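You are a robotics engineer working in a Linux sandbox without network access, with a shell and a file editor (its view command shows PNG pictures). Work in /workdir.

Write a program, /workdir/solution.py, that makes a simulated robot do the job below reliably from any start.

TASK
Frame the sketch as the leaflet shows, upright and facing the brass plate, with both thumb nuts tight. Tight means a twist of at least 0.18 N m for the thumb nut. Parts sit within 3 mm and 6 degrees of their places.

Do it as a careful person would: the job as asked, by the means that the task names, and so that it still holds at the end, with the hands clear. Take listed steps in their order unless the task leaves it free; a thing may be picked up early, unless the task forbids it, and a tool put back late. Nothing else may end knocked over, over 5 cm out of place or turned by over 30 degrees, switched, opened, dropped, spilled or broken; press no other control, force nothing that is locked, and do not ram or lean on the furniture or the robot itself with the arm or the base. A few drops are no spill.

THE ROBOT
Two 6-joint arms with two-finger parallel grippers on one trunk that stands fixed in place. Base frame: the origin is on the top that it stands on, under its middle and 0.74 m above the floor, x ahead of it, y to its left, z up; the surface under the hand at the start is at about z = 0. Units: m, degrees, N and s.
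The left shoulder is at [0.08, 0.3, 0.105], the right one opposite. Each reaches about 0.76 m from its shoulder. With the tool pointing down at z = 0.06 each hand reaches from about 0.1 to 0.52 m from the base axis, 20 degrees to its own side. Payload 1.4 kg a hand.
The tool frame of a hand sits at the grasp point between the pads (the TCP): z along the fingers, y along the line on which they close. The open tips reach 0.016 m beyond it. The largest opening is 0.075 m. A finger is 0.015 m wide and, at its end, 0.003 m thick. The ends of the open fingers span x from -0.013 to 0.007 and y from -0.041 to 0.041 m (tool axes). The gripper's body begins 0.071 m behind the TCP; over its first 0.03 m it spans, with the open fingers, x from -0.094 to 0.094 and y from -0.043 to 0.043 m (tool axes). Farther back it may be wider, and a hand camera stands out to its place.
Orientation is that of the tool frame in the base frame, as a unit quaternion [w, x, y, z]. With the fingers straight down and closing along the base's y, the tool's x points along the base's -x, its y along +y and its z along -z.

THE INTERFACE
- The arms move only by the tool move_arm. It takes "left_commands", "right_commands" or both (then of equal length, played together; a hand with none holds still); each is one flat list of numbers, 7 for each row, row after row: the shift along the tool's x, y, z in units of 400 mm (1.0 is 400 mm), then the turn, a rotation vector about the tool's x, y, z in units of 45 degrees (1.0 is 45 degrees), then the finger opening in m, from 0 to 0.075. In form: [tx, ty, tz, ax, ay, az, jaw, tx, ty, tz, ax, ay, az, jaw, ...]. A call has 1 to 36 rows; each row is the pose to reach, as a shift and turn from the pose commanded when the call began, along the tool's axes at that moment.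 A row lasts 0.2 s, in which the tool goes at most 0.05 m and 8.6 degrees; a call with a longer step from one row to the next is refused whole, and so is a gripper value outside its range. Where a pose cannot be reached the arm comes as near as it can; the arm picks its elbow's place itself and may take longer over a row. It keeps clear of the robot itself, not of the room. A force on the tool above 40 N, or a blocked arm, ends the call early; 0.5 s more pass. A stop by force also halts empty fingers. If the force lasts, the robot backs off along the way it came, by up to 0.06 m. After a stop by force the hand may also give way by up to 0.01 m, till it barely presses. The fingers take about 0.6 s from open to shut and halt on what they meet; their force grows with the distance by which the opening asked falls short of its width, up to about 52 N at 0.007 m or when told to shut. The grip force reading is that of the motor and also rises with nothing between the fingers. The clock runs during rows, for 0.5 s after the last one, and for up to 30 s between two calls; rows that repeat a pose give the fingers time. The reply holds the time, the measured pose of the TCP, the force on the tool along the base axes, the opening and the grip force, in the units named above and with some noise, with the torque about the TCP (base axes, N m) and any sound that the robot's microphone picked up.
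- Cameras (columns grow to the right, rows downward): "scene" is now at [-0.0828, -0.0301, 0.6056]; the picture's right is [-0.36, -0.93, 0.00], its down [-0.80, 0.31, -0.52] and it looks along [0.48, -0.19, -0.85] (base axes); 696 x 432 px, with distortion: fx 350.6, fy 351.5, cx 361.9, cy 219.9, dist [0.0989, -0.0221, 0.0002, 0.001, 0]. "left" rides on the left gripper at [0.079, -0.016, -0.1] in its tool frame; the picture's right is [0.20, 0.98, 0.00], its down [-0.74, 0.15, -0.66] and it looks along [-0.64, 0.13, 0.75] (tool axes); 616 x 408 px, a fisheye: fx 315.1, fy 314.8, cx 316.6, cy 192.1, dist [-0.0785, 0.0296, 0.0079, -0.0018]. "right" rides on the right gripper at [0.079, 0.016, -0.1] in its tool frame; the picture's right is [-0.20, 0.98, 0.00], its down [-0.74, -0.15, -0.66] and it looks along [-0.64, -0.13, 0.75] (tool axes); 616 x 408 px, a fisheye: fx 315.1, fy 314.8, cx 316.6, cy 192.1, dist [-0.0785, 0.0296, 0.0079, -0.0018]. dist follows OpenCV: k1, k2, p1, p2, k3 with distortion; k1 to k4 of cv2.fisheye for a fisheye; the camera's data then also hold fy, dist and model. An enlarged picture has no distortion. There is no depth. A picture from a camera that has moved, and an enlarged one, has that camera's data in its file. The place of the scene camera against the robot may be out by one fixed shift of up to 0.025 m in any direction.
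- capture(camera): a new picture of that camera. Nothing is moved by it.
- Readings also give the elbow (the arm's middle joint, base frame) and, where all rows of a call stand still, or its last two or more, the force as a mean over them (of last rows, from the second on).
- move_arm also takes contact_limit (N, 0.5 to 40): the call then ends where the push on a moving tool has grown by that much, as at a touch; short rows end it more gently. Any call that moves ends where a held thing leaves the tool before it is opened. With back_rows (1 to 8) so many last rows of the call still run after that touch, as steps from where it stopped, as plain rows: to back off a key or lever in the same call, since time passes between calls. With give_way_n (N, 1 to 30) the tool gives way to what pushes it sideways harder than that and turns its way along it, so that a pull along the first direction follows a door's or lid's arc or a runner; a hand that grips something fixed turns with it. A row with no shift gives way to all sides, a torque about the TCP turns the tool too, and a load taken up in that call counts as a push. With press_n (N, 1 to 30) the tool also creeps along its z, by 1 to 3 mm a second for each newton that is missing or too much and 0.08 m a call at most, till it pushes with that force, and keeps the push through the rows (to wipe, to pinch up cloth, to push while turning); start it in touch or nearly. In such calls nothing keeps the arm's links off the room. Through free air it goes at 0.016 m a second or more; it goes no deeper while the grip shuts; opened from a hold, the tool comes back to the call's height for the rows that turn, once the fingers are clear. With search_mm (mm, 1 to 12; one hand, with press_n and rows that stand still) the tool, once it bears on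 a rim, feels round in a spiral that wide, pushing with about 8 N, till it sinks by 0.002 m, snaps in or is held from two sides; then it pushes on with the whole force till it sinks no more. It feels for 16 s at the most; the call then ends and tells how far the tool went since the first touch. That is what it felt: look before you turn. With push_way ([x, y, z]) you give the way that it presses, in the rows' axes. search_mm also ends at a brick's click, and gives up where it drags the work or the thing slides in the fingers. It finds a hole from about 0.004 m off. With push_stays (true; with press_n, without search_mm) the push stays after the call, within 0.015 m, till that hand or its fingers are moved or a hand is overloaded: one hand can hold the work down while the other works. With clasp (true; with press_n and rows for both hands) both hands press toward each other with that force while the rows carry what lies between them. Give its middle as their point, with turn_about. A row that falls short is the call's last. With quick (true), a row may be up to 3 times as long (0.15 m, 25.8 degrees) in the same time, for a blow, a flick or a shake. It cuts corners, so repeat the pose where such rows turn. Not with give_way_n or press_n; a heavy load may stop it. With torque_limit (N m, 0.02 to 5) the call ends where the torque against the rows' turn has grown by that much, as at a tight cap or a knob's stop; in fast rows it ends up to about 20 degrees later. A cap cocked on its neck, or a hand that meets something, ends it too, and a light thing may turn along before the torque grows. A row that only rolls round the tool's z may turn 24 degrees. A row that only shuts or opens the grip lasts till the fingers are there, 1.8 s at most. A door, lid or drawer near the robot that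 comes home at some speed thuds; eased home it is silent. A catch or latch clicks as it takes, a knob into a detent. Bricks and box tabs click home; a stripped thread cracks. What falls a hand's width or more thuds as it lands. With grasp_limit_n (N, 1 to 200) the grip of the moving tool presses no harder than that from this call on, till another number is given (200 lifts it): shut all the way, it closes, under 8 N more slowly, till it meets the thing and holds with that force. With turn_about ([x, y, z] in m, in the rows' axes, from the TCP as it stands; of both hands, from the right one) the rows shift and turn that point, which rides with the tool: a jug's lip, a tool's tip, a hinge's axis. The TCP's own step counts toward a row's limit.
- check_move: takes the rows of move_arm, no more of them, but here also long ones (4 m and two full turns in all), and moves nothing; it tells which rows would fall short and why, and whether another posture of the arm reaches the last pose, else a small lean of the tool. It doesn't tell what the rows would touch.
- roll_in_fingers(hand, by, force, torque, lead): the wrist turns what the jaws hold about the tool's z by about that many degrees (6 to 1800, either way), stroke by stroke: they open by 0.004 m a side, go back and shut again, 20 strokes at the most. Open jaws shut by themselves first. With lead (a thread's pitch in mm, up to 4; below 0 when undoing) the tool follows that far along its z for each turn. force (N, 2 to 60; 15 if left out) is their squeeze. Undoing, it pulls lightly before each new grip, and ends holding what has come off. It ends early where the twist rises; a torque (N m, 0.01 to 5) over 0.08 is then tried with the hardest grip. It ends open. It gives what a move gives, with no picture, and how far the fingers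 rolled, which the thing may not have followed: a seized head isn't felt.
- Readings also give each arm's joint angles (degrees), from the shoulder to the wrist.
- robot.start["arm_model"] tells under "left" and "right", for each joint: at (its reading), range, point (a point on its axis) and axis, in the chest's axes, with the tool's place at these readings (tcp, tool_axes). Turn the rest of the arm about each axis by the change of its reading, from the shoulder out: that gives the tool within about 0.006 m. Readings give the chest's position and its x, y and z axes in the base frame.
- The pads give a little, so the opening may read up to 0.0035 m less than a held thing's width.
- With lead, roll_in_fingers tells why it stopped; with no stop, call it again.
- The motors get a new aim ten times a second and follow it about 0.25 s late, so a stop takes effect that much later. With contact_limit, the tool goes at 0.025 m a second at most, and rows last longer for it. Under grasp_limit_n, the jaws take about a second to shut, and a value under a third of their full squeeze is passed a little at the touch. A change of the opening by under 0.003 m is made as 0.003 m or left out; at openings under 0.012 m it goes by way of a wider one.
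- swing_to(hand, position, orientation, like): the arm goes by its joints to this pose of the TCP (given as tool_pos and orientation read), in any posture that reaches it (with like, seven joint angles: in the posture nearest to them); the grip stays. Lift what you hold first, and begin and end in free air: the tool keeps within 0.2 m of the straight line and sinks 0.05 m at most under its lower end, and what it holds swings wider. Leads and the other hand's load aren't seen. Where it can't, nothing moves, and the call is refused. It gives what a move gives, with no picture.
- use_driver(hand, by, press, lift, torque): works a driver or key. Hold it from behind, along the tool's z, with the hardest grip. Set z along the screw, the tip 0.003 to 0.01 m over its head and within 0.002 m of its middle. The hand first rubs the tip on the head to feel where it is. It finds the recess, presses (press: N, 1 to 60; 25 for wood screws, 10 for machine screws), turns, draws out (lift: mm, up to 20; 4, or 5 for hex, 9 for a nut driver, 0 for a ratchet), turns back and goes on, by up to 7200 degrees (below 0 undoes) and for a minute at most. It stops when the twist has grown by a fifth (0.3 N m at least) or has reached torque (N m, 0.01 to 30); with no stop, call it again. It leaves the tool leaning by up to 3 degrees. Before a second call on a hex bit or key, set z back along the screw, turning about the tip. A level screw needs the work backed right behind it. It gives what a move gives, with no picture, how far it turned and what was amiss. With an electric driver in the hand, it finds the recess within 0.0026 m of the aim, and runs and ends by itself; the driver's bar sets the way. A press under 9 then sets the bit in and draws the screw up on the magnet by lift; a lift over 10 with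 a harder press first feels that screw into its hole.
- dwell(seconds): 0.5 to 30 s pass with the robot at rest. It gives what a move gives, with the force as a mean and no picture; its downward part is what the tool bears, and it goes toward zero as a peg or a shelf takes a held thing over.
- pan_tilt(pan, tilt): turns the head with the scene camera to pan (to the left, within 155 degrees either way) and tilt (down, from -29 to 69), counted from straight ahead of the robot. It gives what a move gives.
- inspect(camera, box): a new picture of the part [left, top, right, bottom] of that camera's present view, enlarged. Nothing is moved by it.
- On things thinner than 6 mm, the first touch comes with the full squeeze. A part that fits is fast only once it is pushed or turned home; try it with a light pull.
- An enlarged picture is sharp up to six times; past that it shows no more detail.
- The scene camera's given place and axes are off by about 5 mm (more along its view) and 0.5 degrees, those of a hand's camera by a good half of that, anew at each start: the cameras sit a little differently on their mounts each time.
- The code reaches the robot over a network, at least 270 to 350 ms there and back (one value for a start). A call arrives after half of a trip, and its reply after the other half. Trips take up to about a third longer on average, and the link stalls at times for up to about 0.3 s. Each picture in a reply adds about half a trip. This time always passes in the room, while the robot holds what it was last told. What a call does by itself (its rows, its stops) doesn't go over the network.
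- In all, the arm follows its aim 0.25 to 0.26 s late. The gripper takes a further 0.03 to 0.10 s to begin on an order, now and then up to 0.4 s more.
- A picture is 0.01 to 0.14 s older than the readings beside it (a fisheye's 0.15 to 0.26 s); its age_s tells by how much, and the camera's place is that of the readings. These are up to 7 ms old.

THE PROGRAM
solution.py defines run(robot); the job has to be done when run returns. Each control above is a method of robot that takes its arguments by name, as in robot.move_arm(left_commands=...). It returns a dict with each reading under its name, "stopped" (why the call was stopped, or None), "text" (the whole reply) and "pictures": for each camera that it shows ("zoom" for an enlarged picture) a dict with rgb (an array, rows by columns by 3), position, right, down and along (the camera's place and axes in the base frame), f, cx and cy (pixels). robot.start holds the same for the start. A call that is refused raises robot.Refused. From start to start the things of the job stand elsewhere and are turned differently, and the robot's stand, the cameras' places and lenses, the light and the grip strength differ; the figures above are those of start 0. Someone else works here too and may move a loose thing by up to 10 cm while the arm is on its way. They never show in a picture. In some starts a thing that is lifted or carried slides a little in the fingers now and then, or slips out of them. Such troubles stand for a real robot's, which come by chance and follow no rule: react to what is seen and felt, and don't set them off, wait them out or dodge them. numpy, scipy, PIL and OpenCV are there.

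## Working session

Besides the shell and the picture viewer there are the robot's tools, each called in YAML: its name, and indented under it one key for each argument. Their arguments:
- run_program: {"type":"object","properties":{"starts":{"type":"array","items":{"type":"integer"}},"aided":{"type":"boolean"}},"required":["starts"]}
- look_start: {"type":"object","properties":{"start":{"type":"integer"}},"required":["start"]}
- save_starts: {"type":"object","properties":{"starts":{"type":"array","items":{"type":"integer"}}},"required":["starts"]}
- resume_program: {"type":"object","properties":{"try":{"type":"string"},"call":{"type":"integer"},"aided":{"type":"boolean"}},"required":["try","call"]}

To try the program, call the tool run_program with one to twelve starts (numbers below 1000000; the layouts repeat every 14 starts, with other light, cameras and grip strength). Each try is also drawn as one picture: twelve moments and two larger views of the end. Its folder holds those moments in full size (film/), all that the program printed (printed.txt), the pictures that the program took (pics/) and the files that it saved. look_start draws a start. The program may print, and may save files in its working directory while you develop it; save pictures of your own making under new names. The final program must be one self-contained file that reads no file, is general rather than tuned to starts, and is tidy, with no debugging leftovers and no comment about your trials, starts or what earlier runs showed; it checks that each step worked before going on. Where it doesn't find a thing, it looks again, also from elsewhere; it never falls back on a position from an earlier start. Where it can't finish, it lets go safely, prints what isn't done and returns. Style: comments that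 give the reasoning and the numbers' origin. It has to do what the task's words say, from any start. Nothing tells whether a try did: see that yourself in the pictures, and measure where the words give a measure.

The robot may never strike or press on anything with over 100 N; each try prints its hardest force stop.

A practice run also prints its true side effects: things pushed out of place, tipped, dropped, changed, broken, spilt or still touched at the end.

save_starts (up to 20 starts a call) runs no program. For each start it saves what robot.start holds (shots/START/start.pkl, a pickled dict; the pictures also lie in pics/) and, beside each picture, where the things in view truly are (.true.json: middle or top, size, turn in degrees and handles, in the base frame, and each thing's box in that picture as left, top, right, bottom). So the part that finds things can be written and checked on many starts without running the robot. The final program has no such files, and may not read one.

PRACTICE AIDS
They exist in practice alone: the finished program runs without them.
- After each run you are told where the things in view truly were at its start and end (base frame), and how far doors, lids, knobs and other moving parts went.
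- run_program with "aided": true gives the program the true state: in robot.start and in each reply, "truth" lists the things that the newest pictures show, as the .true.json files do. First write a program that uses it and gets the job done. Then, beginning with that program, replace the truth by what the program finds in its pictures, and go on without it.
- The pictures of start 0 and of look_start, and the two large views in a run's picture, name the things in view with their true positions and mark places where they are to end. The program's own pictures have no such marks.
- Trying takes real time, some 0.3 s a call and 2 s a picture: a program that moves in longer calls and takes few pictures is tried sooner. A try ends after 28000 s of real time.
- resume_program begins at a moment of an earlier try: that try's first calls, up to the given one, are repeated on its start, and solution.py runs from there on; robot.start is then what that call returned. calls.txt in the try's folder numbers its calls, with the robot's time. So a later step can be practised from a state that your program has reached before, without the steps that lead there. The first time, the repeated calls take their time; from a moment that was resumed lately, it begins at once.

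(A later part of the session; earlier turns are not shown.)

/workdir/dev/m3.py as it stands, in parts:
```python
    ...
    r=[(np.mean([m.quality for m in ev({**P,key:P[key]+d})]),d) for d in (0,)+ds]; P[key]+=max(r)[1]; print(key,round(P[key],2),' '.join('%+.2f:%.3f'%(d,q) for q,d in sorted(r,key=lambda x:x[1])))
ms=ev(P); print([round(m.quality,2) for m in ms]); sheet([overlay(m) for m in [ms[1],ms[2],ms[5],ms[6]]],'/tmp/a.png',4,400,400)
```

```bash
cd /workdir && cat src/70_plans.py
```

```text
# ---------------------------------------------------------------- where the arm can go

def on_the_table(points):
    """The part of the top on which things may be put down."""
    return (points[..., 0] > 0.0) & (points[..., 1] > -0.56)


class Room:
    """What the arm has to keep clear of. places maps parts to their poses, real or imagined.
    The robot itself keeps the hand off its foot, mostly by less than the usual berth."""

    def __init__(self, scene, places, berth=0.02):
        self.scene, self.arm, self.places, self.berth, self.foot = scene, scene.arm, places, berth, scene.arm.foot
        self.boxes = [(inv(M), (lo + hi) / 2, (hi - lo) / 2) for part, M in places.items() for lo, hi in part.shape.hull]
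        idle = np.c_[scene.idle_arm.balls(scene.idle_arm.q, OPEN)]
        self.balls = np.vstack([idle[idle[:, 3] > 12 * MM] + (0, 0, 0, 10 * MM), POLE])

    @classmethod
    def now(cls, scene, without=(), berth=0.02):
        return cls(scene, {part: part.pose for part in scene.parts() if part not in (scene.arm.load, *without)}, berth)

    def changed(self, places, without=()):
        places = {**self.places, **places}
        return Room(self.scene, {part: M for part, M in places.items() if part not in without}, self.berth)

    def gaps(self, centres, radii):
        """The distance from each ball to the nearest thing, the table aside."""
        x, y, z = np.moveaxis(centres, -1, 0)
        # The leaflet leans back just beyond the farthest part; other work lies to the left of the parts.
        far, left = self.scene.bounds
        gap = np.minimum(np.maximum(far + 0.35 * z - x, z - 0.28), np.maximum(left - y, z - 0.11))
        off = centres - self.foot * (1, 1, 0)
        column = np.maximum(norm(off[..., :2]) - 0.058, z - 0.16)
        plate = norm(np.maximum(abs(off) - (0.046, 0.11, 0.016), 0))
        gap = np.minimum(gap, np.minimum(column, plate) - self.berth)
        flat = centres.reshape(-1, 3)
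        chunks = np.array_split(flat, len(flat) // 5000 + 1)
        gap = np.minimum(gap.ravel(), np.concatenate([(cdist(chunk, self.balls[:, :3]) - self.balls[:, 3]).min(1)
                                                      for chunk in chunks]))
        low = flat[:, 2] < 0.25
        flat, nearest = flat[low], gap[low]
        for M, middle, half in self.boxes:
            nearest = np.minimum(nearest, norm(np.maximum(abs(apply(M, flat) - middle) - half, 0)))
        gap[low] = nearest
        return gap.reshape(x.shape) - radii

    def clearance(self, q, width, load=None, held=None, table=0.0):
        """The least gap at each posture. held is the load's pose in the tool; table is added to gaps above it."""
        frames, (centres, radii) = self.arm.tool.frames(q), self.arm.balls(q, width)
        centres, radii = centres[..., :-5, :], radii[:-5]   # the last five make up the shoulder
        if load is not None:
            skin = apply(frames[..., 6, :, :] @ held, load.shape.skin)
            centres, radii = np.concatenate([skin, centres], -2), np.r_[np.full(skin.shape[-2], 1 * MM), radii]
        # All but the last twelve, which make up the limbs, may meet the upper arm.
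        off = apply(inv(frames[..., 1, :, :]), centres[..., :-12, :])
        off[..., 2] -= np.clip(off[..., 2], 0, 0.264)
        own = (norm(off) - 0.045 - radii[:-12]).min(-1) - min(self.berth, 0)
        return np.minimum(np.minimum(self.gaps(centres, radii), centres[..., 2] - radii + table).min(-1), own)

    def route(self, start, goal, width, load=None, held=None):
        """Joint angles to stop at on a clear way to the goal, or None.
        A load stays over the bare table where it can, and a heavy one stays low."""
        rng, tool, heavy = np.random.default_rng(0), self.arm.tool, load is not None and load.heavy
        ends = self.clearance(np.array([start, goal]), width, load, held)

        def via(fraction, wildness):
            q = start + fraction * (goal - start)
            if load is not None and rng.uniform() < 0.3:   # drawn in toward the arm's foot
                hand = tool.frames(q)[6]
                q = tool.readings_for(shift(*rng.uniform(0, 0.5) * (self.foot - hand[:3, 3])[:2]) @ hand)
                wildness /= 4
            change = rng.normal(size=6) * wildness * np.array([25, 20, 20, 0, 15, 40]) * DEG
            change[1:3] -= rng.uniform(0, 1, 2) ** (1 + (load is not None)) * np.array([30, 12]) * DEG
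            change[3] = -change[1] - change[2]
            return np.clip(q + change, Q_LOW + 3 * DEG, Q_HIGH - 3 * DEG)

        def cost(way):
            stops = np.array([start, *way])
            length = norm(np.diff(stops, axis=0) * (1, 1.5, 1.5, 0.5, 0.5, 0.4)).sum()
            if load is None:
                return length
            hands = tool.frames(np.vstack([np.linspace(a, b, 12) for a, b in zip(stops, way)]))[:, 6]
            skin = apply(hands @ held, load.shape.skin[::5])
            over_things = ((self.scene.floor(skin, load) > 0) | ~on_the_table(skin)).any(1)
            run = norm(np.diff(skin.mean(1), axis=0))
            return length + 12 * run @ over_things[1:] + (25 if heavy else 5) * hands[:, 2, 3].max()

        def clear(way, margin, tight_for):
            stops = [start, *way]
            path = np.vstack([np.linspace(a, b, int(abs(b - a).max() / (2.5 * DEG)) + 2) for a, b in zip(stops, way)])
            if heavy:
                path = self.arm.levelled(path, held)
                if range_left(path).min() < min(range_left(path[[0, -1]]).min(), 2 * DEG):
                    return False
            run = np.r_[0, np.cumsum(norm(np.diff(forward(self.arm.hand, path)[:, :3, 3], axis=0)))]
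            # Near its ends the way may be as tight as they are.
            near_ends = np.maximum(ends + 0.2 * (np.c_[run, run[-1] - run] - tight_for), np.minimum(ends, 6 * MM))
            need = np.minimum(margin, near_ends.min(1)) - 2 * MM
            return all((self.clearance(path[part], width, load, held) > need[part]).all()
                       for part in (slice(2, None, 5), slice(None)))

        for margin, wildness, tight_for in ((0.02, 0.25, 0), (0.02, 1.0, 0), (0.012, 0.6, 0),
                                            (0.014, 0.2, 0.04), (0.01, 0.5, 0.06)):
            ways = [[via(rng.uniform(), wildness), goal] for _ in range(80)]
            ways += [[via(rng.uniform(-0.1, 0.3), wildness / 2), via(rng.uniform(0.7, 1.1), wildness / 2), goal]
                     for _ in range(140)]
            for way in sorted([[goal], *ways], key=lambda way: cost(way) + 0.1 * len(way)):
                if clear(way, margin, tight_for):
                    return way
        return None


# ---------------------------------------------------------------- grips

class Grip:
    """The tool's pose on a part. With turn 0 the fingers close along the part's y and lean toward its +x."""

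    def __init__(self, x, z, turn, lean, width, cost, back=0, roll=0):
        self.pose = (shift(x * MM, 0, z * MM) @ spin(2, turn * DEG) @ spin(1, -lean * DEG) @ DOWN
                     @ shift(z=-back * MM) @ spin(2, roll * DEG))
        self.width, self.lean, self.cost = width * MM, lean, cost
        self.opening = max(width + 20, 32) * MM   # on the way to the part


def side_grip(z, turn, lean, cost, back=0):
    """The face with the grooves makes a poorer hold."""
    across_grooves = turn % 180 > 0
    return Grip(0, z, turn, lean, 24 if across_grooves else 36, cost + 0.3 * across_grooves, back)


def low_height(lean):
    """The TCP's height (mm) at which the fingertips, 16 mm beyond it and 12 mm wide, stay 3 mm above the table."""
    return 3 + 16 * np.cos(lean * DEG) + 6 * abs(np.sin(lean * DEG))


QUARTERS = (0, 90, 180, 270)
# The wrist can't point the fingers straight down above about 0.18 m, so tall lifts need a leaning grip.
SIDE_GRIPS = [side_grip(82, turn, lean, abs(abs(lean) - 28) / 20 + back / 8, back)
              for turn in QUARTERS for lean in range(-56, 64, 7) for back in (0, 8)]
# Taken lower down, it can be lifted even from beside the arm's foot.
SIDE_GRIPS += [side_grip(z, turn, lean, (100 - z) / 5) for z in (67, 52) for turn in QUARTERS for lean in range(-28, 29, 14)]
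# Straight across its middle, a lying side can be taken anywhere, but not stood up.
SIDE_GRIPS += [side_grip(51, turn, lean, 12, back=8) for turn in QUARTERS for lean in (-90, 90)]
RAIL_GRIPS = [Grip(x, low_height(lean), turn, lean, 36, abs(lean - 10) / 20 + abs(x) / 25)
              for turn in (0, 180) for x in (-40, -20, 0, 20, 40) for lean in range(-20, 41, 10)]
# Leaning by 15 degrees puts the wrist right above the nut, so that the arm hardly moves while it turns it.
NUT_GRIPS = [Grip(0, low_height(lean), 0, lean, 26, abs(lean - 15) / 6) for lean in (15, 25, 0, -7, -15, -30)]
# A dropped nut may lie on its edge or upside down. Near the table the hand can lean by 47 degrees toward its
# camera and by 43 the other way, so one carry by the fingertips turns the nut over by a quarter.
NUT_GRIPS += [Grip(0, z, 180 * (lean < 0), lean, 26, 8, back=12)
              for z, lean in ((11.5, 47), (11.5, -43), (7, 137), (7, -133))]
# These only take it to where there is room for that: by its knurl, or by its two faces.
NUT_GRIPS += [Grip(0, 7 if abs(lean) > 135 else 10.5, 180 * (lean < 0), lean, 26, 8, back=8)
              for lean in (65, 105, 165, -75, -105, -165)]
NUT_GRIPS += [Grip(0, 9, 0, 90, 18, 8, back=8, roll=roll) for roll in (90, -90)]
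# The base is too wide for the jaws. Pinched along its length, a rod bears its weight without swinging.
BASE_GRIPS = [Grip(x, 100, turn, lean, 6, abs(lean) / 10)
              for x in (-79, 79) for turn in (90, 270) for lean in (-15, 0, 15, 30)]


def sheet_grips(*heights):
    """Sheets are taken near the top edge, so that the fingers needn't go far in between them."""
    return [Grip(-way * x, z, 90 - way * 90, lean, 2.9, abs(lean - 28) / 15 + x / 40 + (96 - z) / 14)
            for z in heights for way in (1, -1) for x in (0, 20, 40) for lean in range(14, 57, 7)]


def grip_costs(room, part, poses, rise, roughly=False):
    """For each of the part's poses and each grip, how awkward it is to hold it there and rise above;
    infinite if it can't be done. Roughly, only the arm's reach counts."""
    grips = part.grips
    hands = np.asarray(poses)[..., None, :, :] @ np.array([grip.pose for grip in grips])
    q = room.arm.tool.readings_for(np.stack([hands, shift(z=rise) @ hands]))
    spare = range_left(q).min(0) / DEG
    # A wrist turned far sideways nears its singular posture.
    costs = np.where(spare > 2.5, np.maximum(9 - spare, 0) / 2 + abs(q[..., 4]).max(0) ** 2, np.inf)
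    costs[abs(hands[..., 2, 1]) > 0.25] = np.inf   # the fingers have to close on a nearly level line
    fine = np.isfinite(costs)
    if fine.any() and not roughly:
        openings = np.broadcast_to([grip.opening for grip in grips], fine.shape)[fine]
        gap = room.changed({}, without=[part]).clearance(q[:, fine], openings, table=6 * MM).min(0) / MM
        costs[fine] += np.where(gap > 4, np.maximum(12 - gap, 0) / 3, np.inf)
    return costs + [grip.cost / 2 for grip in grips]


def pick_costs(room, part, poses, roughly=False):
    """Likewise for taking it up: one row for each of its twins."""
    return grip_costs(room, part, np.asarray(poses)[..., None, :, :] @ np.array(part.shape.twins), part.lift, roughly)


@dataclass
class Carry:
    cost: float
    twin: np.ndarray   # which of the part's look-alike poses the grip refers to
    grip: Grip
    goal: np.ndarray


def best_carry(part, picks, places, goals):
    """Joins pick_costs with the grip_costs at the goals."""
    costs = picks[:, None] + places
    twin, goal, grip = np.unravel_index(costs.argmin(), costs.shape)
    return Carry(costs.min(), part.shape.twins[twin], part.grips[grip], goals[goal])


def free_spots(room, part, rest):
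    """Poses on the table with room about them, and how much each is to be avoided."""
    radius, azimuth, yaw = np.mgrid[0.2:0.42:0.035, -80:90:8, 0:360:30].reshape(3, -1)
    spots = spin(2, azimuth * DEG) @ shift(1) @ spin(2, yaw * DEG)
    spots[:, :2, 3] = spots[:, :2, 3] * radius[:, None] + room.foot[:2]
    skin = apply(rest, part.shape.skin)
    outline = apply(spots, skin[skin[:, 2] < 2 * MM]) + 0.01 * EZ
    gap = room.changed({}, without=[part]).gaps(outline, 0).min(1)
    fine = (gap > 0.025) & on_the_table(outline).all(1)
    spots, costs = spots[fine] @ rest, (np.maximum(0.07 - gap, 0) * 40 + abs(radius - 0.29) * 8)[fine]
    costs += 3 * norm(spots[:, :2, 3] - part.pose[:2, 3])
    return spots[np.argsort(costs)[:360]], np.sort(costs)[:360]


def plan_stopover(room, part, picks, places=None, later=None):
    """A carry to a spot on the table from which the goal is in easy reach, or else to any good spot.
    places are the grip_costs at the goal; later is the other arm's room, if that is to take the part from there."""
    def total(spots, roughly):
        there = grip_costs(room, part, spots, part.lift, roughly)
        again = pick_costs(later or room, part, spots, roughly or later is not None).min(-2)
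        onward = again.min(-1) if places is None else np.minimum((again + places.min(0)).min(-1), again.min(-1) + 20)
        return (picks.min(0) + there).min(-1) + np.minimum(onward, 30), there

    # What has toppled is stood up if that can be done.
    for rest in itertools.chain(*part.shape.rests):
        spots, costs = free_spots(room, part, rest)
        rough = np.concatenate([total(some, True)[0] for some in np.array_split(spots, len(spots) // 30 + 1)])
        for batch in np.array_split(np.argsort(costs + rough), len(spots) // 12 + 1)[:8]:
            totals, there = total(spots[batch], False)
            if np.isfinite(totals).any():
                best = (totals + costs[batch]).argmin()
                carry = best_carry(part, picks, there[best, None], spots[batch[best], None])
                carry.cost = totals[best] + costs[batch[best]]
                return carry
    return None


# ---------------------------------------------------------------- where to build the frame
# The parts' seats in the base's axes, and from how far above they are lowered.

SIDE_SEATS = {end: shift(end * (ROD_X - HOLE_X), 0, POCKET_FLOOR) @ spin(2, (1 - end) * np.pi / 2) for end in (1, -1)}
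SHEET_SEATS = [shift(0, groove * GROOVE_PITCH, BASE_TOP) for groove in (1, 0, -1)]
RAIL_SEAT = shift(z=SIDE_TOP)
NUT_SEATS = {end: shift(end * ROD_X, 0, SIDE_TOP + 14 * MM) for end in (1, -1)}
SIDE_RISE, SHEET_RISE, RAIL_RISE, NUT_RISE = (ROD_TOP - POCKET_FLOOR + 5 * MM, SIDE_TOP - BASE_TOP + 14 * MM,
                                              ROD_TOP - SIDE_TOP + 5 * MM, ROD_TOP - SIDE_TOP - 9 * MM)


def building_costs(scene, room, sites, roughly):
    """How awkward all steps would be with the base at these sites (at one site, unless roughly)."""
    costs = 0
    for seat in SIDE_SEATS.values():
        costs += grip_costs(room, scene.sides[0], sites @ seat, SIDE_RISE, roughly).min(-1)
    if not roughly:
        room = room.changed({side: sites @ seat for side, seat in zip(scene.sides, SIDE_SEATS.values())})
    for sheet, seat in zip(scene.sheets, SHEET_SEATS):
        picks = pick_costs(room, sheet, scene.stance(sheet), roughly).min(0)
        costs += (picks + grip_costs(room, sheet, sites @ seat, SHEET_RISE, roughly)).min(-1)
        room = room.changed({}, without=[sheet])
    costs += grip_costs(room, scene.rail, sites @ RAIL_SEAT, RAIL_RISE, roughly).min(-1)
    for seat in NUT_SEATS.values():
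        turned = (sites @ seat)[..., None, :, :] @ np.array(scene.nuts[0].shape.twins)
        costs += grip_costs(room, scene.nuts[0], turned[..., ::2, :, :], NUT_RISE, roughly).min((-1, -2))
        # The fingers need a good part of a turn for each stroke.
        reach = range_left(room.arm.tool.readings_for(shift(z=6 * MM) @ turned @ NUT_GRIPS[0].pose))
        costs += 24 / np.maximum((reach > 2 * DEG).sum(-1) - 1, 0.1)
    # The head's camera sees the frame best to the left of the arm.
    azimuth = heading(sites[..., :2, 3] - room.foot[:2]) / DEG
    return costs + np.maximum(40 - azimuth, 0) / 6


def gap_to_base(part, sites):
    """How far the part is from the base's outline, with the base at these sites."""
    skin = apply(inv(sites) @ part.pose, part.shape.skin[::3])
    return norm(np.maximum(abs(skin[..., :2]) - (0.105, 0.04), 0)).min(-1)


def plan_site(scene):
    """The site for the base, and the parts that have to make way for it."""
    base, room = scene.base, Room.now(scene, without=[scene.base])
    radius, azimuth, turn = np.mgrid[0.23:0.36:0.015, -60:85:6, 120:241:12].reshape(3, -1)
    sites = spin(2, azimuth * DEG) @ shift(1) @ spin(2, turn * DEG)
    sites[:, :2, 3] = sites[:, :2, 3] * radius[:, None] + room.foot[:2]
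    outline = apply(sites, base.shape.skin[base.shape.skin[:, 2] == 0]) + 0.01 * EZ
    fixed = Room(scene, {scene.rack: scene.rack.pose})
    sites = sites[(fixed.gaps(outline, 0).min(1) > 0.022) & on_the_table(outline).all(1)]
    sites = np.concatenate([base.pose[None], sites])
    movable = [scene.rail, *scene.sides, *scene.nuts]
    blocked = np.array([gap_to_base(part, sites) < 0.025 for part in movable]).T
    blocked[0] = False
    effort = 3 * blocked.sum(1) + 5 * norm(sites[:, :2, 3] - base.pose[:2, 3]) + 2 * (np.arange(len(sites)) > 0)
    # Only sites near the least effort can win, which saves working out the others.
    picks = pick_costs(room, base, base.pose)[0]
    effort += np.minimum((picks + grip_costs(room, base, sites, base.lift, True)).min(-1), 6) * (np.arange(len(sites)) > 0)
    rough = np.full(len(sites), np.inf)
    for batch in np.array_split(np.argsort(effort), len(sites) // 100 + 1):
        if effort[batch[0]] + 4 < rough.min():
            rough[batch] = effort[batch] + building_costs(scene, room, sites[batch], True)
    best, now = (np.inf, None, []), {part: min(pick_costs(Room.now(scene), part, part.pose).min(), 12) for part in movable}
    for i in np.argsort(rough)[:60]:
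        if rough[i] < best[0]:
            moved = list(itertools.compress(movable, blocked[i]))
            there = room.changed({base: sites[i]}, without=moved)
            cost = effort[i] + building_costs(scene, there, sites[i], False)
            for part in movable if cost < best[0] else ():
                cost += now[part] if part in moved else min(pick_costs(there, part, part.pose).min(), 12)
            if cost < best[0]:
                log("site", round(rough[i], 1), round(cost, 1), round(effort[i], 1), fmt(sites[i]), len(moved))
                best = (cost, sites[i], moved)
    return best[1:]


def plan_haul(scene, site, picks):
    """A carry of the base that has a clear way, the base's poses on that way, and the sides that have to
    make way for it. None if no one grip suits both ends."""
    base, room = scene.base, Room.now(scene, without=[scene.base], berth=0)
    costs = picks[0] + grip_costs(room, base, site, base.lift)
    for without in ([], scene.sides[:1], scene.sides[1:], scene.sides):
        for i in np.argsort(costs)[:min(np.isfinite(costs).sum(), 4)]:
            grip = base.grips[i]
            start, goal = room.arm.tool.readings_for(shift(z=base.lift) @ np.array([base.pose, site]) @ grip.pose)
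            way = room.changed({}, without).route(start, goal, grip.width, base, inv(grip.pose))
            if way is not None:
                path = np.vstack([np.linspace(a, b, 8) for a, b in zip([start, *way], way)])
                return Carry(costs[i], np.eye(4), grip, site), room.arm.tool.frames(path)[:, 6] @ inv(grip.pose), without
    return None


def frame_moved(room, motion):
    """The room after the base has slid over the table, with what is mounted on it."""
    base = room.scene.base
    return room.changed({part: motion @ M for part, M in room.places.items() if base in (part, part.parent)})


def plan_drag(room, motion):
    """The cost, the part and the grip by which the frame is best slid so: a side if it has one, or else a rod."""
    base, moved = room.scene.base, frame_moved(room, motion)
    options = []
    for handle in [side for side in room.scene.sides if side.parent is base] or [base]:
        costs = (grip_costs(room, handle, handle.pose, handle.lift)
                 + grip_costs(moved, handle, motion @ handle.pose, handle.lift))
        options.append((costs.min(), handle, handle.grips[costs.argmin()]))
    return min(options, key=lambda option: option[0])


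def plan_retreat(room, part):
    """A short slide of the frame that leaves room for the hand at a part beside it, or None."""
    base = room.scene.base
    x, y, turn = np.mgrid[-0.12:0.13:0.03, -0.09:0.1:0.03, -30:31:15].reshape(3, -1)
    slides = spin(2, turn * DEG)
    slides[:, 0, 3], slides[:, 1, 3] = x, y
    outline = base.shape.skin[base.shape.skin[:, 2] == 0] + 0.01 * EZ
    swept = apply(base.pose @ np.array([between(np.eye(4), M, np.linspace(0, 1, 6)) for M in slides]), outline)
    gaps = room.changed({}, [other for other in room.places if base in (other, other.parent)]).gaps(swept, 0)
    clear = (gaps > np.minimum(gaps[:, :1] - 1 * MM, 0.012)).all((1, 2)) & on_the_table(swept[:, -1]).all(1)
    travel = norm(swept[:, -1] - swept[:, 0]).max(1)
    best = (np.inf, None)
    for i in sorted(np.nonzero(clear)[0], key=travel.__getitem__):
        motion = base.pose @ slides[i] @ inv(base.pose)
        if 30 * travel[i] < best[0]:
            # What leans on the base will come to lie otherwise; then all that can be done is to leave it room.
            blind = 50 - 500 * min(gap_to_base(part, motion @ base.pose), 0.06)
            cost = 30 * travel[i] + min(pick_costs(frame_moved(room, motion), part, part.pose).min(), blind)
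            if cost < best[0]:
                best = min(best, (cost + plan_drag(room, motion)[0] / 4, motion), key=lambda option: option[0])
    return best[1]
```

```bash
cd /workdir && python - <<'EOF'
import glob, cv2, numpy as np, os, re
d='runs/075_start315'
calls=[l.split() for l in open(d+'/calls.txt') if l[0].isdigit()]
shots=[c for c in calls if c[3] in('inspect','capture')]
fs=sorted(glob.glob(d+'/pics/*.png'), key=lambda f:(int(os.path.basename(f).split('_')[0])))
print(len(shots),len(fs)); print([os.path.basename(f) for f in fs[60:130]])
EOF
sed -n 1,3p runs/075_start315/calls.txt; sed -n 172,192p runs/075_start315/calls.txt | cut -c1-200
```

```text
160 163
['193_scene.png', '194_right.png', '196_right.png', '198_right.png', '200_right.png', '202_scene.png', '203_right.png', '204_zoom.png', '209_zoom.png', '211_zoom.png', '214_zoom.png', '218_zoom.png', '222_zoom.png', '312_zoom.png', '313_zoom.png', '316_zoom.png', '317_zoom.png', '318_zoom.png', '319_zoom.png', '320_zoom.png', '321_zoom.png', '322_zoom.png', '323_zoom.png', '326_scene.png', '327_zoom.png', '328_right.png', '330_right.png', '332_right.png', '334_right.png', '336_scene.png', '337_right.png', '338_zoom.png', '340_zoom.png', '345_scene.png', '346_right.png', '348_right.png', '350_right.png', '352_right.png', '354_scene.png', '355_right.png', '357_zoom.png', '402_zoom.png', '405_zoom.png', '408_zoom.png', '410_zoom.png', '411_zoom.png', '412_zoom.png', '413_zoom.png', '419_zoom.png', '420_zoom.png', '425_zoom.png', '426_zoom.png', '429_zoom.png', '430_zoom.png', '432_zoom.png', '433_zoom.png', '435_zoom.png', '437_zoom.png', '440_zoom.png', '441_zoom.png', '444_zoom.png', '445_zoom.png', '446_zoom.png', '447_zoom.png', '448_zoom.png', '449_zoom.png', '450_zoom.png', '451_zoom.png', '489_zoom.png',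 '490_zoom.png']
1 0.3 s capture
2 3.2 s move_arm
3 9.5 s move_arm
172 388.8 s capture
173 389.6 s capture
174 391.2 s inspect
175 408.5 s move_arm
176 414.0 s move_arm
177 418.1 s move_arm
178 418.5 s inspect
179 423.2 s move_arm
180 423.6 s inspect
181 426.1 s move_arm
182 429.9 s move_arm
183 430.2 s inspect
184 444.6 s move_arm
185 446.3 s move_arm
186 446.7 s inspect
187 452.5 s move_arm
188 454.4 s move_arm
189 458.1 s move_arm
190 458.4 s inspect
191 460.1 s check_move
192 460.5 s check_move
```

```bash
cd /workdir && cat > dev/pv <<'EOF'
#!/usr/bin/env python
# pv RUNDIR from_call to_call [cols] [width] [filter]: the program's own pictures, labelled by call
import sys, glob, os, cv2, numpy as np
d=sys.argv[1]; a,b=int(sys.argv[2]),int(sys.argv[3]); cols=int(sys.argv[4]) if len(sys.argv)>4 else 5; W=int(sys.argv[5]) if len(sys.argv)>5 else 320
flt=sys.argv[6] if len(sys.argv)>6 else ''
calls=[l.split() for l in open(d+'/calls.txt') if l[0].isdigit()]
shots=[c for c in calls if c[3] in('inspect','capture')]
fs=sorted(glob.glob(d+'/pics/*.png'), key=lambda f:int(os.path.basename(f).split('_')[0]))[3:]
H=int(W*.68); T=[]
for c,f in zip(shots,fs):
    if a<=int(c[0])<=b and flt in f:
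        im=cv2.imread(f); h,w=im.shape[:2]; s=min(W/w,H/h); im=cv2.resize(im,(int(w*s),int(h*s)),interpolation=cv2.INTER_AREA)
        t=np.zeros((H,W,3),np.uint8); t[:im.shape[0],:im.shape[1]]=np.clip(im*1.3,0,255)
        cv2.putText(t,c[0]+' '+c[1].split('.')[0]+'s',(3,14),0,.5,(0,255,255),1); T.append(t)
while len(T)%cols: T.append(np.zeros_like(T[0]))
cv2.imwrite('/tmp/a.png',np.vstack([np.hstack(T[i:i+cols]) for i in range(0,len(T),cols)])); print(len(T))
EOF
chmod +x dev/pv; dev/pv runs/075_start315 152 306 6 270
```

```text
42
```

View /tmp/a.png

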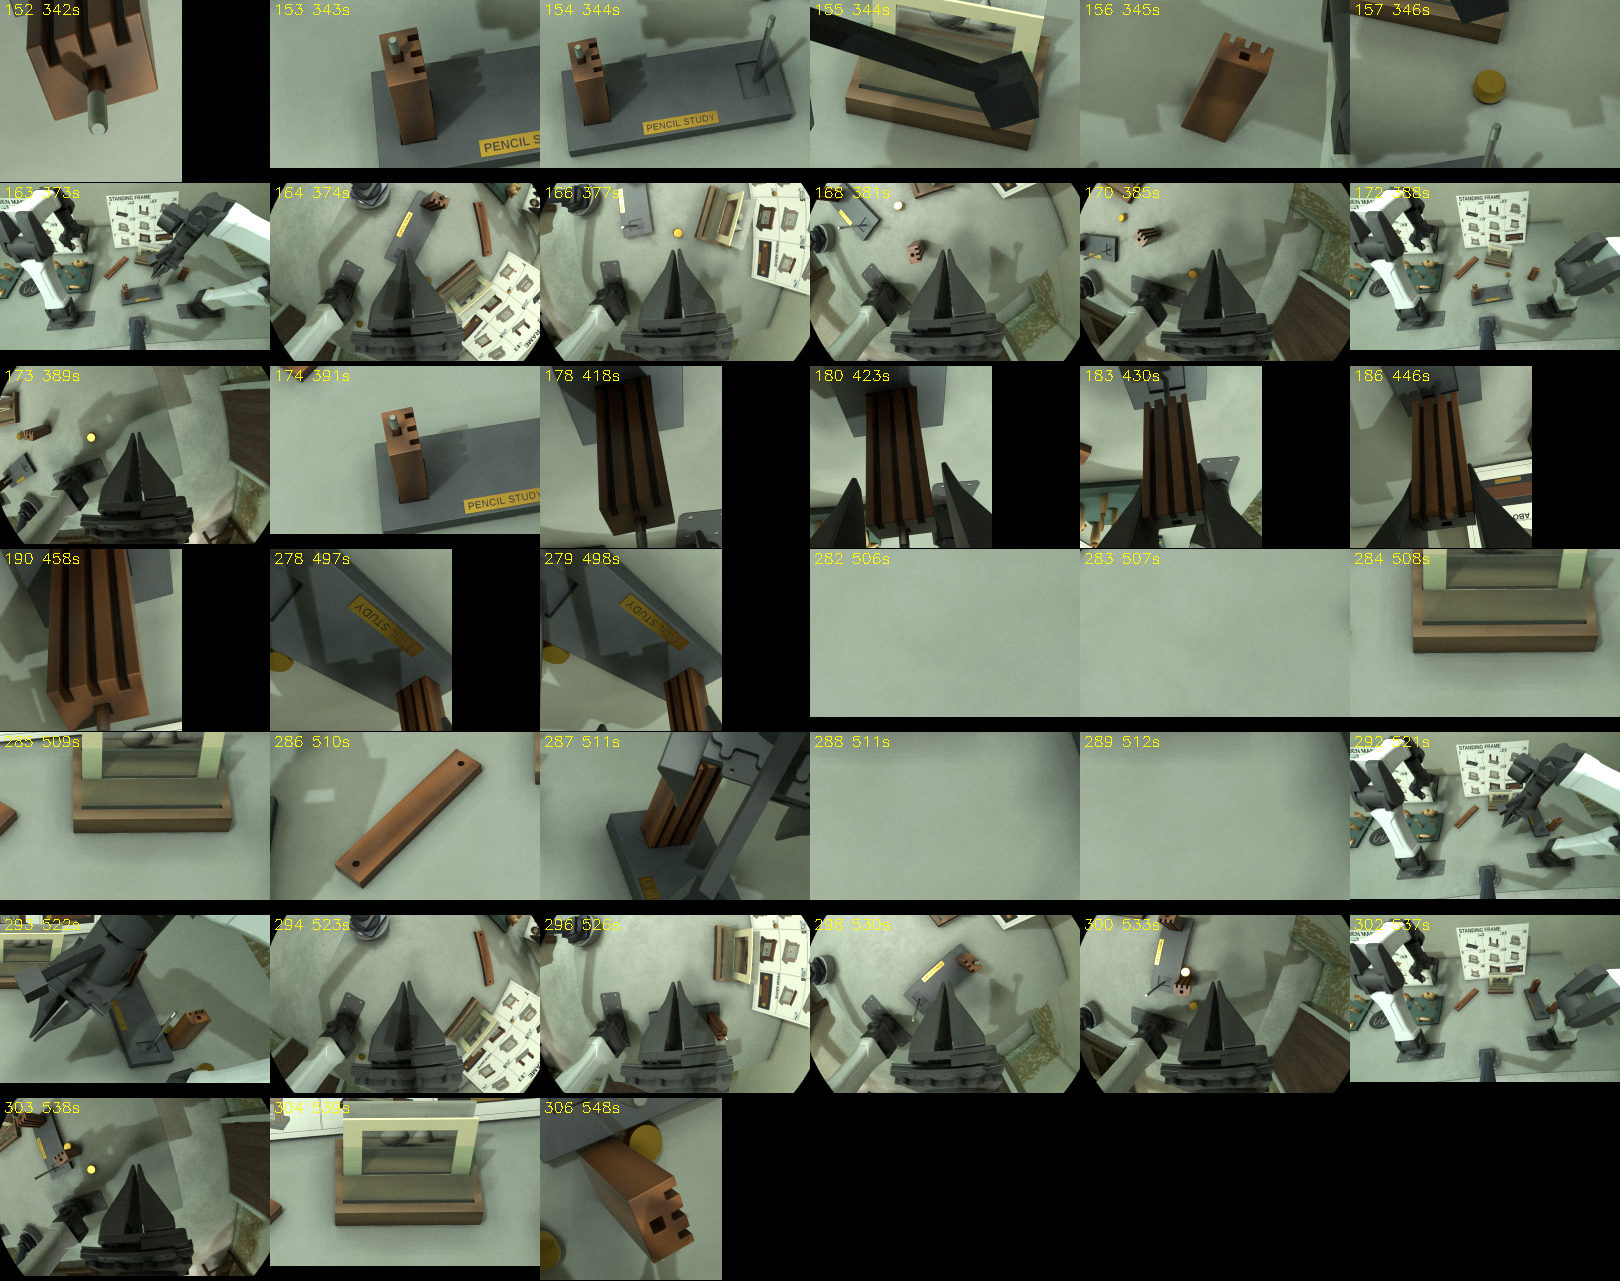

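```bash
cd /workdir && cat src/60_scene.py
```

```text
# ---------------------------------------------------------------- looking at the table

class Scene:
    """The robot, the parts, and the ways to find and measure them."""

    def __init__(self, robot):
        self.robot = robot
        belief = self.belief = Belief()
        self.table = Node(belief)
        self.arm, self.idle_arm = Arm(robot, belief, "right"), Arm(robot, belief, "left")
        data = robot.start["pictures"]["scene"]
        self.head = Camera("scene", data, self.table, given_pose(data), spread((12, 12, 16), 0.6))
        self.base = Part(belief, "base", base_shape(), BASE_GRIPS, lift=0.05, mass=0.5)
        self.rack = Part(belief, "rack", rack_shape())
        self.rail = Part(belief, "top rail", rail_shape(), RAIL_GRIPS)
        self.sides = [Part(belief, "side", side_shape(), SIDE_GRIPS, lift=0.045) for _ in range(2)]
        self.nuts = [Part(belief, "thumb nut", nut_shape(), NUT_GRIPS) for _ in range(2)]
        self.sketch = Part(belief, "sketch", sheet_shape(None), sheet_grips(96, 82), lift=0.028)
        self.mount = Part(belief, "mount", sheet_shape(None, window=True), sheet_grips(96), lift=0.028)
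        self.pane = Part(belief, "pane", sheet_shape(None), sheet_grips(96), lift=0.028)
        self.sheets = [self.sketch, self.mount, self.pane]
        self.loose = [self.base, self.rack, self.rail, *self.sides, *self.nuts]
        self.grip = None                     # on the part in the hand
        self.target = None                   # the part that is on its way into the frame, and its seat
        self.site = None                     # where the frame belongs, while it has made way for a dropped part
        self.setbacks = 0                    # in the step at hand
        self.bounds = np.array([0.44, 0.17])   # the x and y up to which the table holds nothing but the parts

    def parts(self):
        return [part for part in self.loose + self.sheets if part.found]

    def stance(self, part):
        """The pose that the closing fingers give the part. A sheet has 3 degrees of play either way in its slot:
        cocked any more, it would take the rack along. A little forward spares the wrist."""
        if part.parent is not self.rack:
            return part.pose
        return part.pose @ spin(0, 1.5 * DEG - unstep(part.seen_from(self.rack))[3])

    def supports(self, part):
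        """The low things that the part could fall onto."""
        return [other for other in (self.base, self.rack, self.rail, *self.nuts)
                if other is not part and other.parent is self.table and other.pose[2, 2] > 0.9]

    def floor(self, points, part):
        """The height of what the part would come to lie on at these points."""
        height = np.zeros(points.shape[:-1])
        for other in self.supports(part):
            inside = (abs(apply(inv(other.pose), points)[..., :2]) < other.shape.size[:2] / 2).all(-1)
            height = np.maximum(height, inside * other.shape.size[2])
        return height

    def bedded(self, part, M):
        """The ways in which the part would lie on or lean against what is under the pose M on the table.
        Its underside takes the lowest plane above those things; near an edge it may tip either way."""
        skin = apply(M, part.shape.skin)
        foot = skin[skin[:, 2] < 2 * MM]
        middle, heights, planes = foot.mean(0), self.floor(foot, part), []
        for centre in 0.2 * np.r_[np.zeros((1, 3)), foot[[0, -1]] - middle] if heights.any() else ():
            plane = linprog(centre + EZ, middle - foot - EZ, -heights, bounds=(-0.8, 0.8)).x
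            if all(norm(plane - other) > 0.1 for other in planes):
                planes.append(plane)
        return [pose(p=middle + z * EZ) @ spin(0, np.arctan(y)) @ spin(1, -np.arctan(x)) @ pose(p=-middle) @ M
                for x, y, z in planes]

    def perched(self, part):
        """Whether it has fallen onto another part."""
        flat = (apply(part.pose, part.shape.corners())[:, 2] < 4 * MM).sum() >= 4
        return part.parent is self.table and not flat and self.floor(apply(part.pose, part.shape.skin), part).any()

    # -- pictures

    def robot_balls(self):
        balls = [np.c_[arm.balls(arm.q, arm.width)] for arm in (self.arm, self.idle_arm)]
        return np.vstack(balls + [POLE])

    def balls_before(self, camera):
        """The robot's balls in the camera's axes, without those of the camera's own housing."""
        balls = self.robot_balls()
        balls[:, :3] = apply(inv(camera.pose), balls[:, :3])
        return balls[norm(balls[:, :3]) > balls[:, 3] + 0.02]

    def cover(self, camera, part):
        """A test for what the robot and the other parts hide from the camera. The pane hides nothing."""
        balls = self.balls_before(camera) + (0, 0, 0, 1 * MM)
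        others = [(camera.seen_from(other), other.shape.boxes) for other in self.parts()
                  if other not in (part, self.pane)]

        def hidden(points):
            covered = behind_balls(points, np.zeros(3), balls)
            for M, boxes in others:
                covered |= behind_boxes(apply(M, points), M[:3, 3], boxes)
            return covered
        return hidden

    def snap(self, camera):
        picture = Picture(self.robot.capture(camera=camera.name)["pictures"][camera.name], camera)
        if camera.table_colour is None:
            # Most of what lies ahead of the robot is bare table.
            spots = np.mgrid[0.05:0.4:0.01, -0.55:0.15:0.01, 0:1].reshape(3, -1).T
            M = inv(camera.pose)
            spots = spots[picture.shows(M, spots) & ~behind_balls(apply(M, spots), np.zeros(3), self.balls_before(camera))]
            u, v = picture.pixels(M, spots).astype(int).T
            camera.table_colour = np.median(picture.log[v, u], 0)
        return picture

    def zoom(self, camera, points, border=6):
        """An enlarged picture of these points of the room, or None if they aren't in view."""
        if camera.table_colour is None:
            self.snap(camera)
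        M, lens = inv(camera.pose), camera.lens
        points = points[lens.shows(M, points, border=0)]
        if len(points) == 0:
            return None
        uv = lens.pixels(M, points)
        middle, half = (uv.min(0) + uv.max(0)) / 2, np.maximum(np.ptp(uv, axis=0) / 2 + border, 30)
        box = np.r_[np.maximum(middle - half, 0), np.minimum(middle + half, lens.size)]
        return Picture(self.robot.inspect(camera=camera.name, box=box.astype(int).tolist())["pictures"]["zoom"], camera)

    def in_view(self, camera, part):
        """The part's edges that the camera should see, as points of the room, one a millimetre."""
        M = part.seen_from(camera)
        points = part.shape.edges_from(inv(M)[:3, 3])[:, :3]
        points = points[camera.lens.shows(M, points)]
        covered = behind_boxes(points, inv(M)[:3, 3], part.shape.boxes) | self.cover(camera, part)(apply(M, points))
        return apply(part.pose, points[~covered])

    def well_in_view(self, camera, part, share):
        """That share of its edges is in view, or half a metre of them: the frame hides much of the base."""
        whole = len(Match.all_in_view(part.shape, part.seen_from(camera)))
        return len(self.in_view(camera, part)) > min(share * whole, 500)

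    # -- measuring

    def measure(self, picture, part):
        """Takes the part's fit into the belief. True: it is there. False: it isn't. None: can't tell."""
        camera = picture.camera
        hidden, M, doubt = self.cover(camera, part), part.seen_from(camera), part.doubt(camera)
        match = best_match(picture, part.shape, M, doubt, hidden)
        if match is None:
            return None
        if match.quality < 0.7 and len(match.points) > 50:
            # A far better fit a little way off shows that the belief was too sure of itself.
            wider = best_match(picture, part.shape, M, doubt + np.diag(spread(2, 0.8) ** 2), hidden)
            if wider and wider.quality > max(match.quality + 0.15, 0.7):
                match = wider
                self.arm.tool.unsettle()
                part.slide(1, 0.7)
        if not match.convinces(hidden):
            return False
        # A short piece of edge fits in many places, so it counts only if it fits very well.
        if match.quality > 0.5 + 8 / len(match.points):
            self.belief.update(part, camera, match.misfit)
        return True

    def look(self, camera, part, *others):
        """An enlarged picture of the part, in which the others are measured too."""
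        points = self.in_view(camera, part)
        if len(points) < 25:
            return None
        doubt = np.sqrt(np.linalg.eigvalsh(part.doubt(camera)[:3, :3]).max())
        border = 6 + 2.5 * doubt * camera.lens.data["f"] / norm(points - camera.pose[:3, 3]).mean()
        picture = self.zoom(camera, points, border)
        for other in others:
            self.measure(picture, other)
        return self.measure(picture, part)

    # -- finding

    def overview(self, camera):
        """Known parts in the picture set the camera right."""
        picture = self.snap(camera)
        for part in (self.base, self.rack, self.rail):
            if part.parent is self.table and len(self.in_view(camera, part)) > 300:
                self.measure(picture, part)
        return Overview(picture, self.arm.q, self.balls_before(camera))

    def viewpoint(self, picture):
        """Where that picture was taken from, by what is known now."""
        camera = picture.camera
        if camera is self.head:
            return camera.pose
        return self.arm.tool.frames(picture.q)[6] @ camera.seen_from(self.arm.tool)

    def candidates(self, part, pictures):
        """Poses on the table at which the part would cover pixels of its colour in all pictures."""
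        cell, views = 4 * MM, []
        xs, ys = np.arange(-0.1, 0.56, cell), np.arange(-0.66, 0.3, cell)
        # The leaflet's drawings and the other work on the table have the parts' colours too.
        unlikely = np.add.outer(3 * np.maximum(xs - 0.44, 0), 2 * np.maximum(ys - 0.15, 0) + 3 * np.maximum(-0.56 - ys, 0))
        for picture in pictures:
            M, free = inv(self.viewpoint(picture)), picture.free.copy()
            for other in self.parts():
                # A dropped part shows against the base, but for its brass plate.
                for lo, hi in [BRASS_PLATE, *other.shape.hull[1:]] if other is self.base else other.shape.hull:
                    corners = apply(other.pose, box_corners(lo - 2 * MM, hi + 2 * MM))
                    if apply(M, corners)[:, 2].min() > 0.02:
                        cv2.fillConvexPoly(free, cv2.convexHull(picture.pixels(M, corners).astype(np.int32)), 0)
            views.append((picture, M, free))
        found = []
        for toppled, rests in enumerate(part.shape.rests):
            length, width, height = np.ptp(apply(rests[0], part.shape.corners()), axis=0)
            seen, coloured = np.zeros((2, len(xs), len(ys)))
            for z in height * np.array([0.15, 0.5, 0.85]):
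                grid = np.stack(np.meshgrid(xs, ys, z, indexing="ij"), -1)[:, :, 0]
                grid[..., 2] += self.floor(grid, part)
                for picture, M, free in views:
                    uv = picture.pixels(M, grid)
                    weight = picture.shows(M, grid) * picture.lookup(free, uv) / 3
                    seen += weight
                    coloured += weight * picture.lookup(picture.colours[part.shape.colour], uv)
            reach = np.arange(-34, 35) * cell
            scores, yaws = [], np.arange(0, 180, 6 if length > 0.05 else 45) * DEG

            def share(area):
                area = area / area.sum()
                return cv2.filter2D(coloured, -1, area) / (cv2.filter2D(seen, -1, area) + 0.5)

            for yaw in yaws:
                along = np.add.outer(reach * np.cos(yaw), reach * np.sin(yaw))
                across = np.add.outer(-reach * np.sin(yaw), reach * np.cos(yaw))
                outside = np.maximum(abs(along) - length / 2, abs(across) - width / 2)
                # Only the rim counts, since sheets may hide the middle; a floor or a door goes on beyond it.
                scores.append(share(abs(outside + 0.007) < 0.007) - 0.6 * share(abs(outside - 0.014) < 0.008))
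            score, turn = np.max(scores, 0) - unlikely - 0.1 * toppled, np.argmax(scores, 0)
            for _ in range(4):
                i, j = np.unravel_index(score.argmax(), score.shape)
                found.append((score[i, j], on_table(xs[i], ys[j], yaws[turn[i, j]]), rests))
                score[np.hypot.outer(xs - xs[i], ys - ys[j]) < max(0.03, 0.4 * length)] = 0
        return [f for f in sorted(found, key=lambda f: -f[0]) if f[0] > 0.15]

    def confirm(self, part, spot, rests, camera):
        """Fits the part to an enlarged picture of a candidate, in each way that it could lie there."""
        shape = part.shape
        small = shape.size[0] < 0.05
        slim = np.ptp(apply(rests[0], shape.corners()), axis=0)[0] < 0.05   # its outline doesn't tell its turn

        def suppose(M, raised):
            part.put(self.table, M)
            part.slide(6, 8 if slim else 4)
            part.loosen(raised * spread((0, 0, 2), (4, 4, 0)), pose(M[:3, :3].T, shape.middle))

        def ways(M):
            return [*((raised, True) for raised in self.bedded(part, M)), (M, False)]

        suppose(*ways(spot @ rests[0])[0])
        if self.well_in_view(camera, part, 0.6):
            picture, hidden, tried = self.zoom(camera, part.corners(), 16), self.cover(camera, part), []
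            for rest in rests:
                period = 360 / shape.turn_symmetry if abs(rest[2, 2]) > 0.5 else 360
                for way in itertools.chain(*(ways(spot @ spin(2, turn * DEG) @ rest)
                                             for turn in np.arange(0, period, 20 if slim else 180))):
                    suppose(*way)
                    match = best_match(picture, shape, part.seen_from(camera), part.doubt(camera), hidden)
                    # A nut's knurl and gleams offer edges everywhere.
                    merit = match.explained(0.55 if small else 0.4) * (1 + match.marks_seen()) if match else -np.inf
                    tried.append((merit, match, way))
            _, match, way = max(tried, key=lambda entry: entry[0])
            # The leaflet has drawings that fit a small part's edges, but not its colour all over.
            if match and match.quality > 0.6 and match.convinces(hidden) and match.colour_share(hidden) > 0.7 * small:
                suppose(*way)
                self.belief.update(part, camera, match.misfit)
                return True
        return False
```

```bash
cd /workdir && cat dev/harness.py | head -150; dev/pv runs/075_start315 1 75 7 230
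```

```text
"""dev wrapper: logs to log.txt, saves overlays, checkpoints"""
import sys,pickle,time,os,traceback
sys.path.insert(0,'/workdir/dev')
import main; from main import *; from dbg import overlay
np.set_printoptions(suppress=True,linewidth=200,precision=2)
class St: calls=0; t0=time.time(); pics=0; truth={}; f=None; n=0; sim=0
def log(*a):
    if St.f is None: St.f=open('log.txt','a')
    print('[%d %.0fs]'%(St.calls,time.time()-St.t0),*a,file=St.f,flush=True)
main.log=log; main.print=lambda *a:None
class Rob:
    def __init__(s,r): s.r=r; s.start=r.start; s.Refused=r.Refused
    def __getattr__(s,n):
        if n.startswith('__') or n=='r': raise AttributeError(n)
        def f(**k):
            o=getattr(s.r,n)(**k); St.calls+=1
            if o.get('truth'): St.truth=o['truth']
            if n not in('capture','inspect','check_move'):
                t=o['text']
                if o.get('stopped') or n not in('move_arm',) or 'sound' in t or 'out of reach' in t or 'hear' in t: log(n,'|',str(o.get('stopped'))[:70],o['right_tool_pos'],'|',' ; '.join(l for l in t.split('\n') if not l.startswith(('left_','right_','chest','head','time')))[:400])
            return o
        return f
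    def __reduce__(s): return (int,())
def fmt(M):
    d=unstep(M); return '%s %s'%(np.round(d[:3]/MM,1),np.round(d[3:]/DEG,1))
main.fmt=fmt
def save(m,tag):
    os.makedirs('ov',exist_ok=True); St.n+=1
    cv2.imwrite('ov/%04d_%02d_%s.jpg'%(St.calls,St.n%100,tag.replace(' ','')),overlay(m)[:,:,::-1],[1,88])
_bm=main.best_match; _me=Scene.measure; _cf=Scene.confirm
def bm(p,sh,M,S,h):
    m=_bm(p,sh,M,S,h); St.m=m; St.M=M; St.h=h
    if m is not None: St.all.append(m)
    with open('cases.pkl','ab') as f: pickle.dump(dict(call=St.calls,lens={k:v for k,v in p.data.items() if k!='rgb'},colour=p.camera.table_colour,name=St.name,M=M,S=S,cells=[c.cell_contents for c in h.__closure__]),f)
    return m
St.all=[]; main.best_match=bm
def me(s,pic,part):
    St.all=[]; St.name=part.name; r=_me(s,pic,part); m=St.m
    if len(St.all)>1: log('   WIDER',pic.camera.name,part.name,['q%.2f n%d'%(a.quality,len(a.points)) for a in St.all])
    if m is None: log('   see',pic.camera.name,part.name,'-')
    else: log('   see',pic.camera.name,part.name,r,'n%d q%.2f s%.0f c%.2f'%(len(m.points),m.quality,m.surprise,m.colour_share(St.h)),fmt(inv(St.M)@m.M)); save(m,pic.camera.name+'_'+part.name)
    return r
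def cf(s,part,spot,rest,cam):
    St.all=[]; St.name=part.name; r=_cf(s,part,spot,rest,cam); A=sorted(St.all,key=lambda m:-m.explained(.55 if part in s.nuts else .4)*(1+m.marks_seen()))
    log('  confirm',cam.name,part.name,r,fmt(spot),'rests',len(rest),' '.join('e%.0f/q%.2f/s%.0f/c%.2f'%(m.explained(.55 if part in s.nuts else .4),m.quality,m.surprise,m.colour_share(St.h)) for m in A[:4]))
    if A: save(A[0],'cf_'+cam.name+'_'+part.name)
    return r
Scene.measure=me; Scene.confirm=cf
def checkpoint(job,name):
    with open('ck_%d_%s.pkl'%(St.calls,name),'wb') as f: pickle.dump((St.calls,job),f)
    log('CHECKPOINT',name)
main.checkpoint=checkpoint
def restore(path,robot):
    St.calls,job=pickle.load(open(path,'rb')); r=Rob(robot)
    job.robot=job.arm.robot=job.idle_arm.robot=r
    return job
def report(job):
    for p in job.loose+job.sheets:
        if p.found: M=p.pose; log('   at',p.name,np.round(apply(M,[p.shape.size*EZ/2])[0]/MM,1),'yaw %.1f'%(heading(M[:3,0])/DEG),'up',np.round(M[2,:3],2))
        else: log('   MISSING',p.name)
    t=job.arm.tool; x=job.belief.x; log('   cal',x[t.offset]/DEG,x[t.sag]/DEG,x[t.foot]/spread(1,1),x[job.arm.camera.block]/spread(1,1),x[job.head.block]/spread(1,1))
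def refresh(job):
    """give a restored job the present shapes and grips"""
    class R: start=pickle.load(open('/workdir/shots/0/start.pkl','rb'))
    new=type(job)(R)
    for a,b in zip(job.loose+job.sheets,new.loose+new.sheets):
        for k,v in b.__dict__.items():
            if k in('shape','grips','lift','mass','rock') or k not in a.__dict__: setattr(a,k,v)
    for a,b in((job,new),(job.arm,new.arm),(job.idle_arm,new.arm)):
        for k,v in b.__dict__.items():
            if k not in a.__dict__: setattr(a,k,v)
    return job
_rs=restore
def restore(path,robot):
    j=_rs(path,robot); j.__class__=getattr(main,'Framer',Handler); return refresh(j)
def drive(robot,ck=None,upto=99,pre=None):
    if ck: j=restore('/workdir/runs/'+ck,robot)
    else:
        j=Framer(Rob(robot)); j.begin(); j.done=0; report(j); checkpoint(j,'survey')
    if pre: pre(j)
    try:
        for i,(name,*st) in enumerate(j.steps()):
            if j.done<=i<upto:
                log('STEP',name); j.attempt(*st); j.done=i+1; checkpoint(j,'s%d'%j.done)
        log('DONE')
    except Unfinished as e: log('UNFINISHED',e)
    except Exception: log('CRASH',traceback.format_exc())
    if upto==99:
        try: j.withdraw()
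        except Exception: log('CRASH',traceback.format_exc())
    return j
def pick_resume(robot,cases,**k):
    """cases: (ck, call, lost part name or None); chooses by the readings in calls.txt's moment"""
    here=os.getcwd(); log('cwd',here)
    for ck,call,lost in cases:
        if lost is None:
            j=pickle.load(open('/workdir/runs/'+ck,'rb'))[1]
            if norm(np.array(j.arm.reply['right_tool_pos'])-robot.start['right_tool_pos'])>1*MM: continue
            return drive(robot,ck,**k)
    for ck,call,lost in cases:
        if lost is not None and abs(robot.start['time_s']-call)<1.5:
            def pre(j):
                for a in(j.arm,j.idle_arm): a.note(robot.start); a.lose_aim(); a.jaw=min(a.width,OPEN)
                p=[p for p in j.loose if p.name==lost and p.parent is j.table]
                for x in p: x.parent=None
            return drive(robot,ck,pre=pre,**k)
    log('no case',robot.start['time_s'])
42
```

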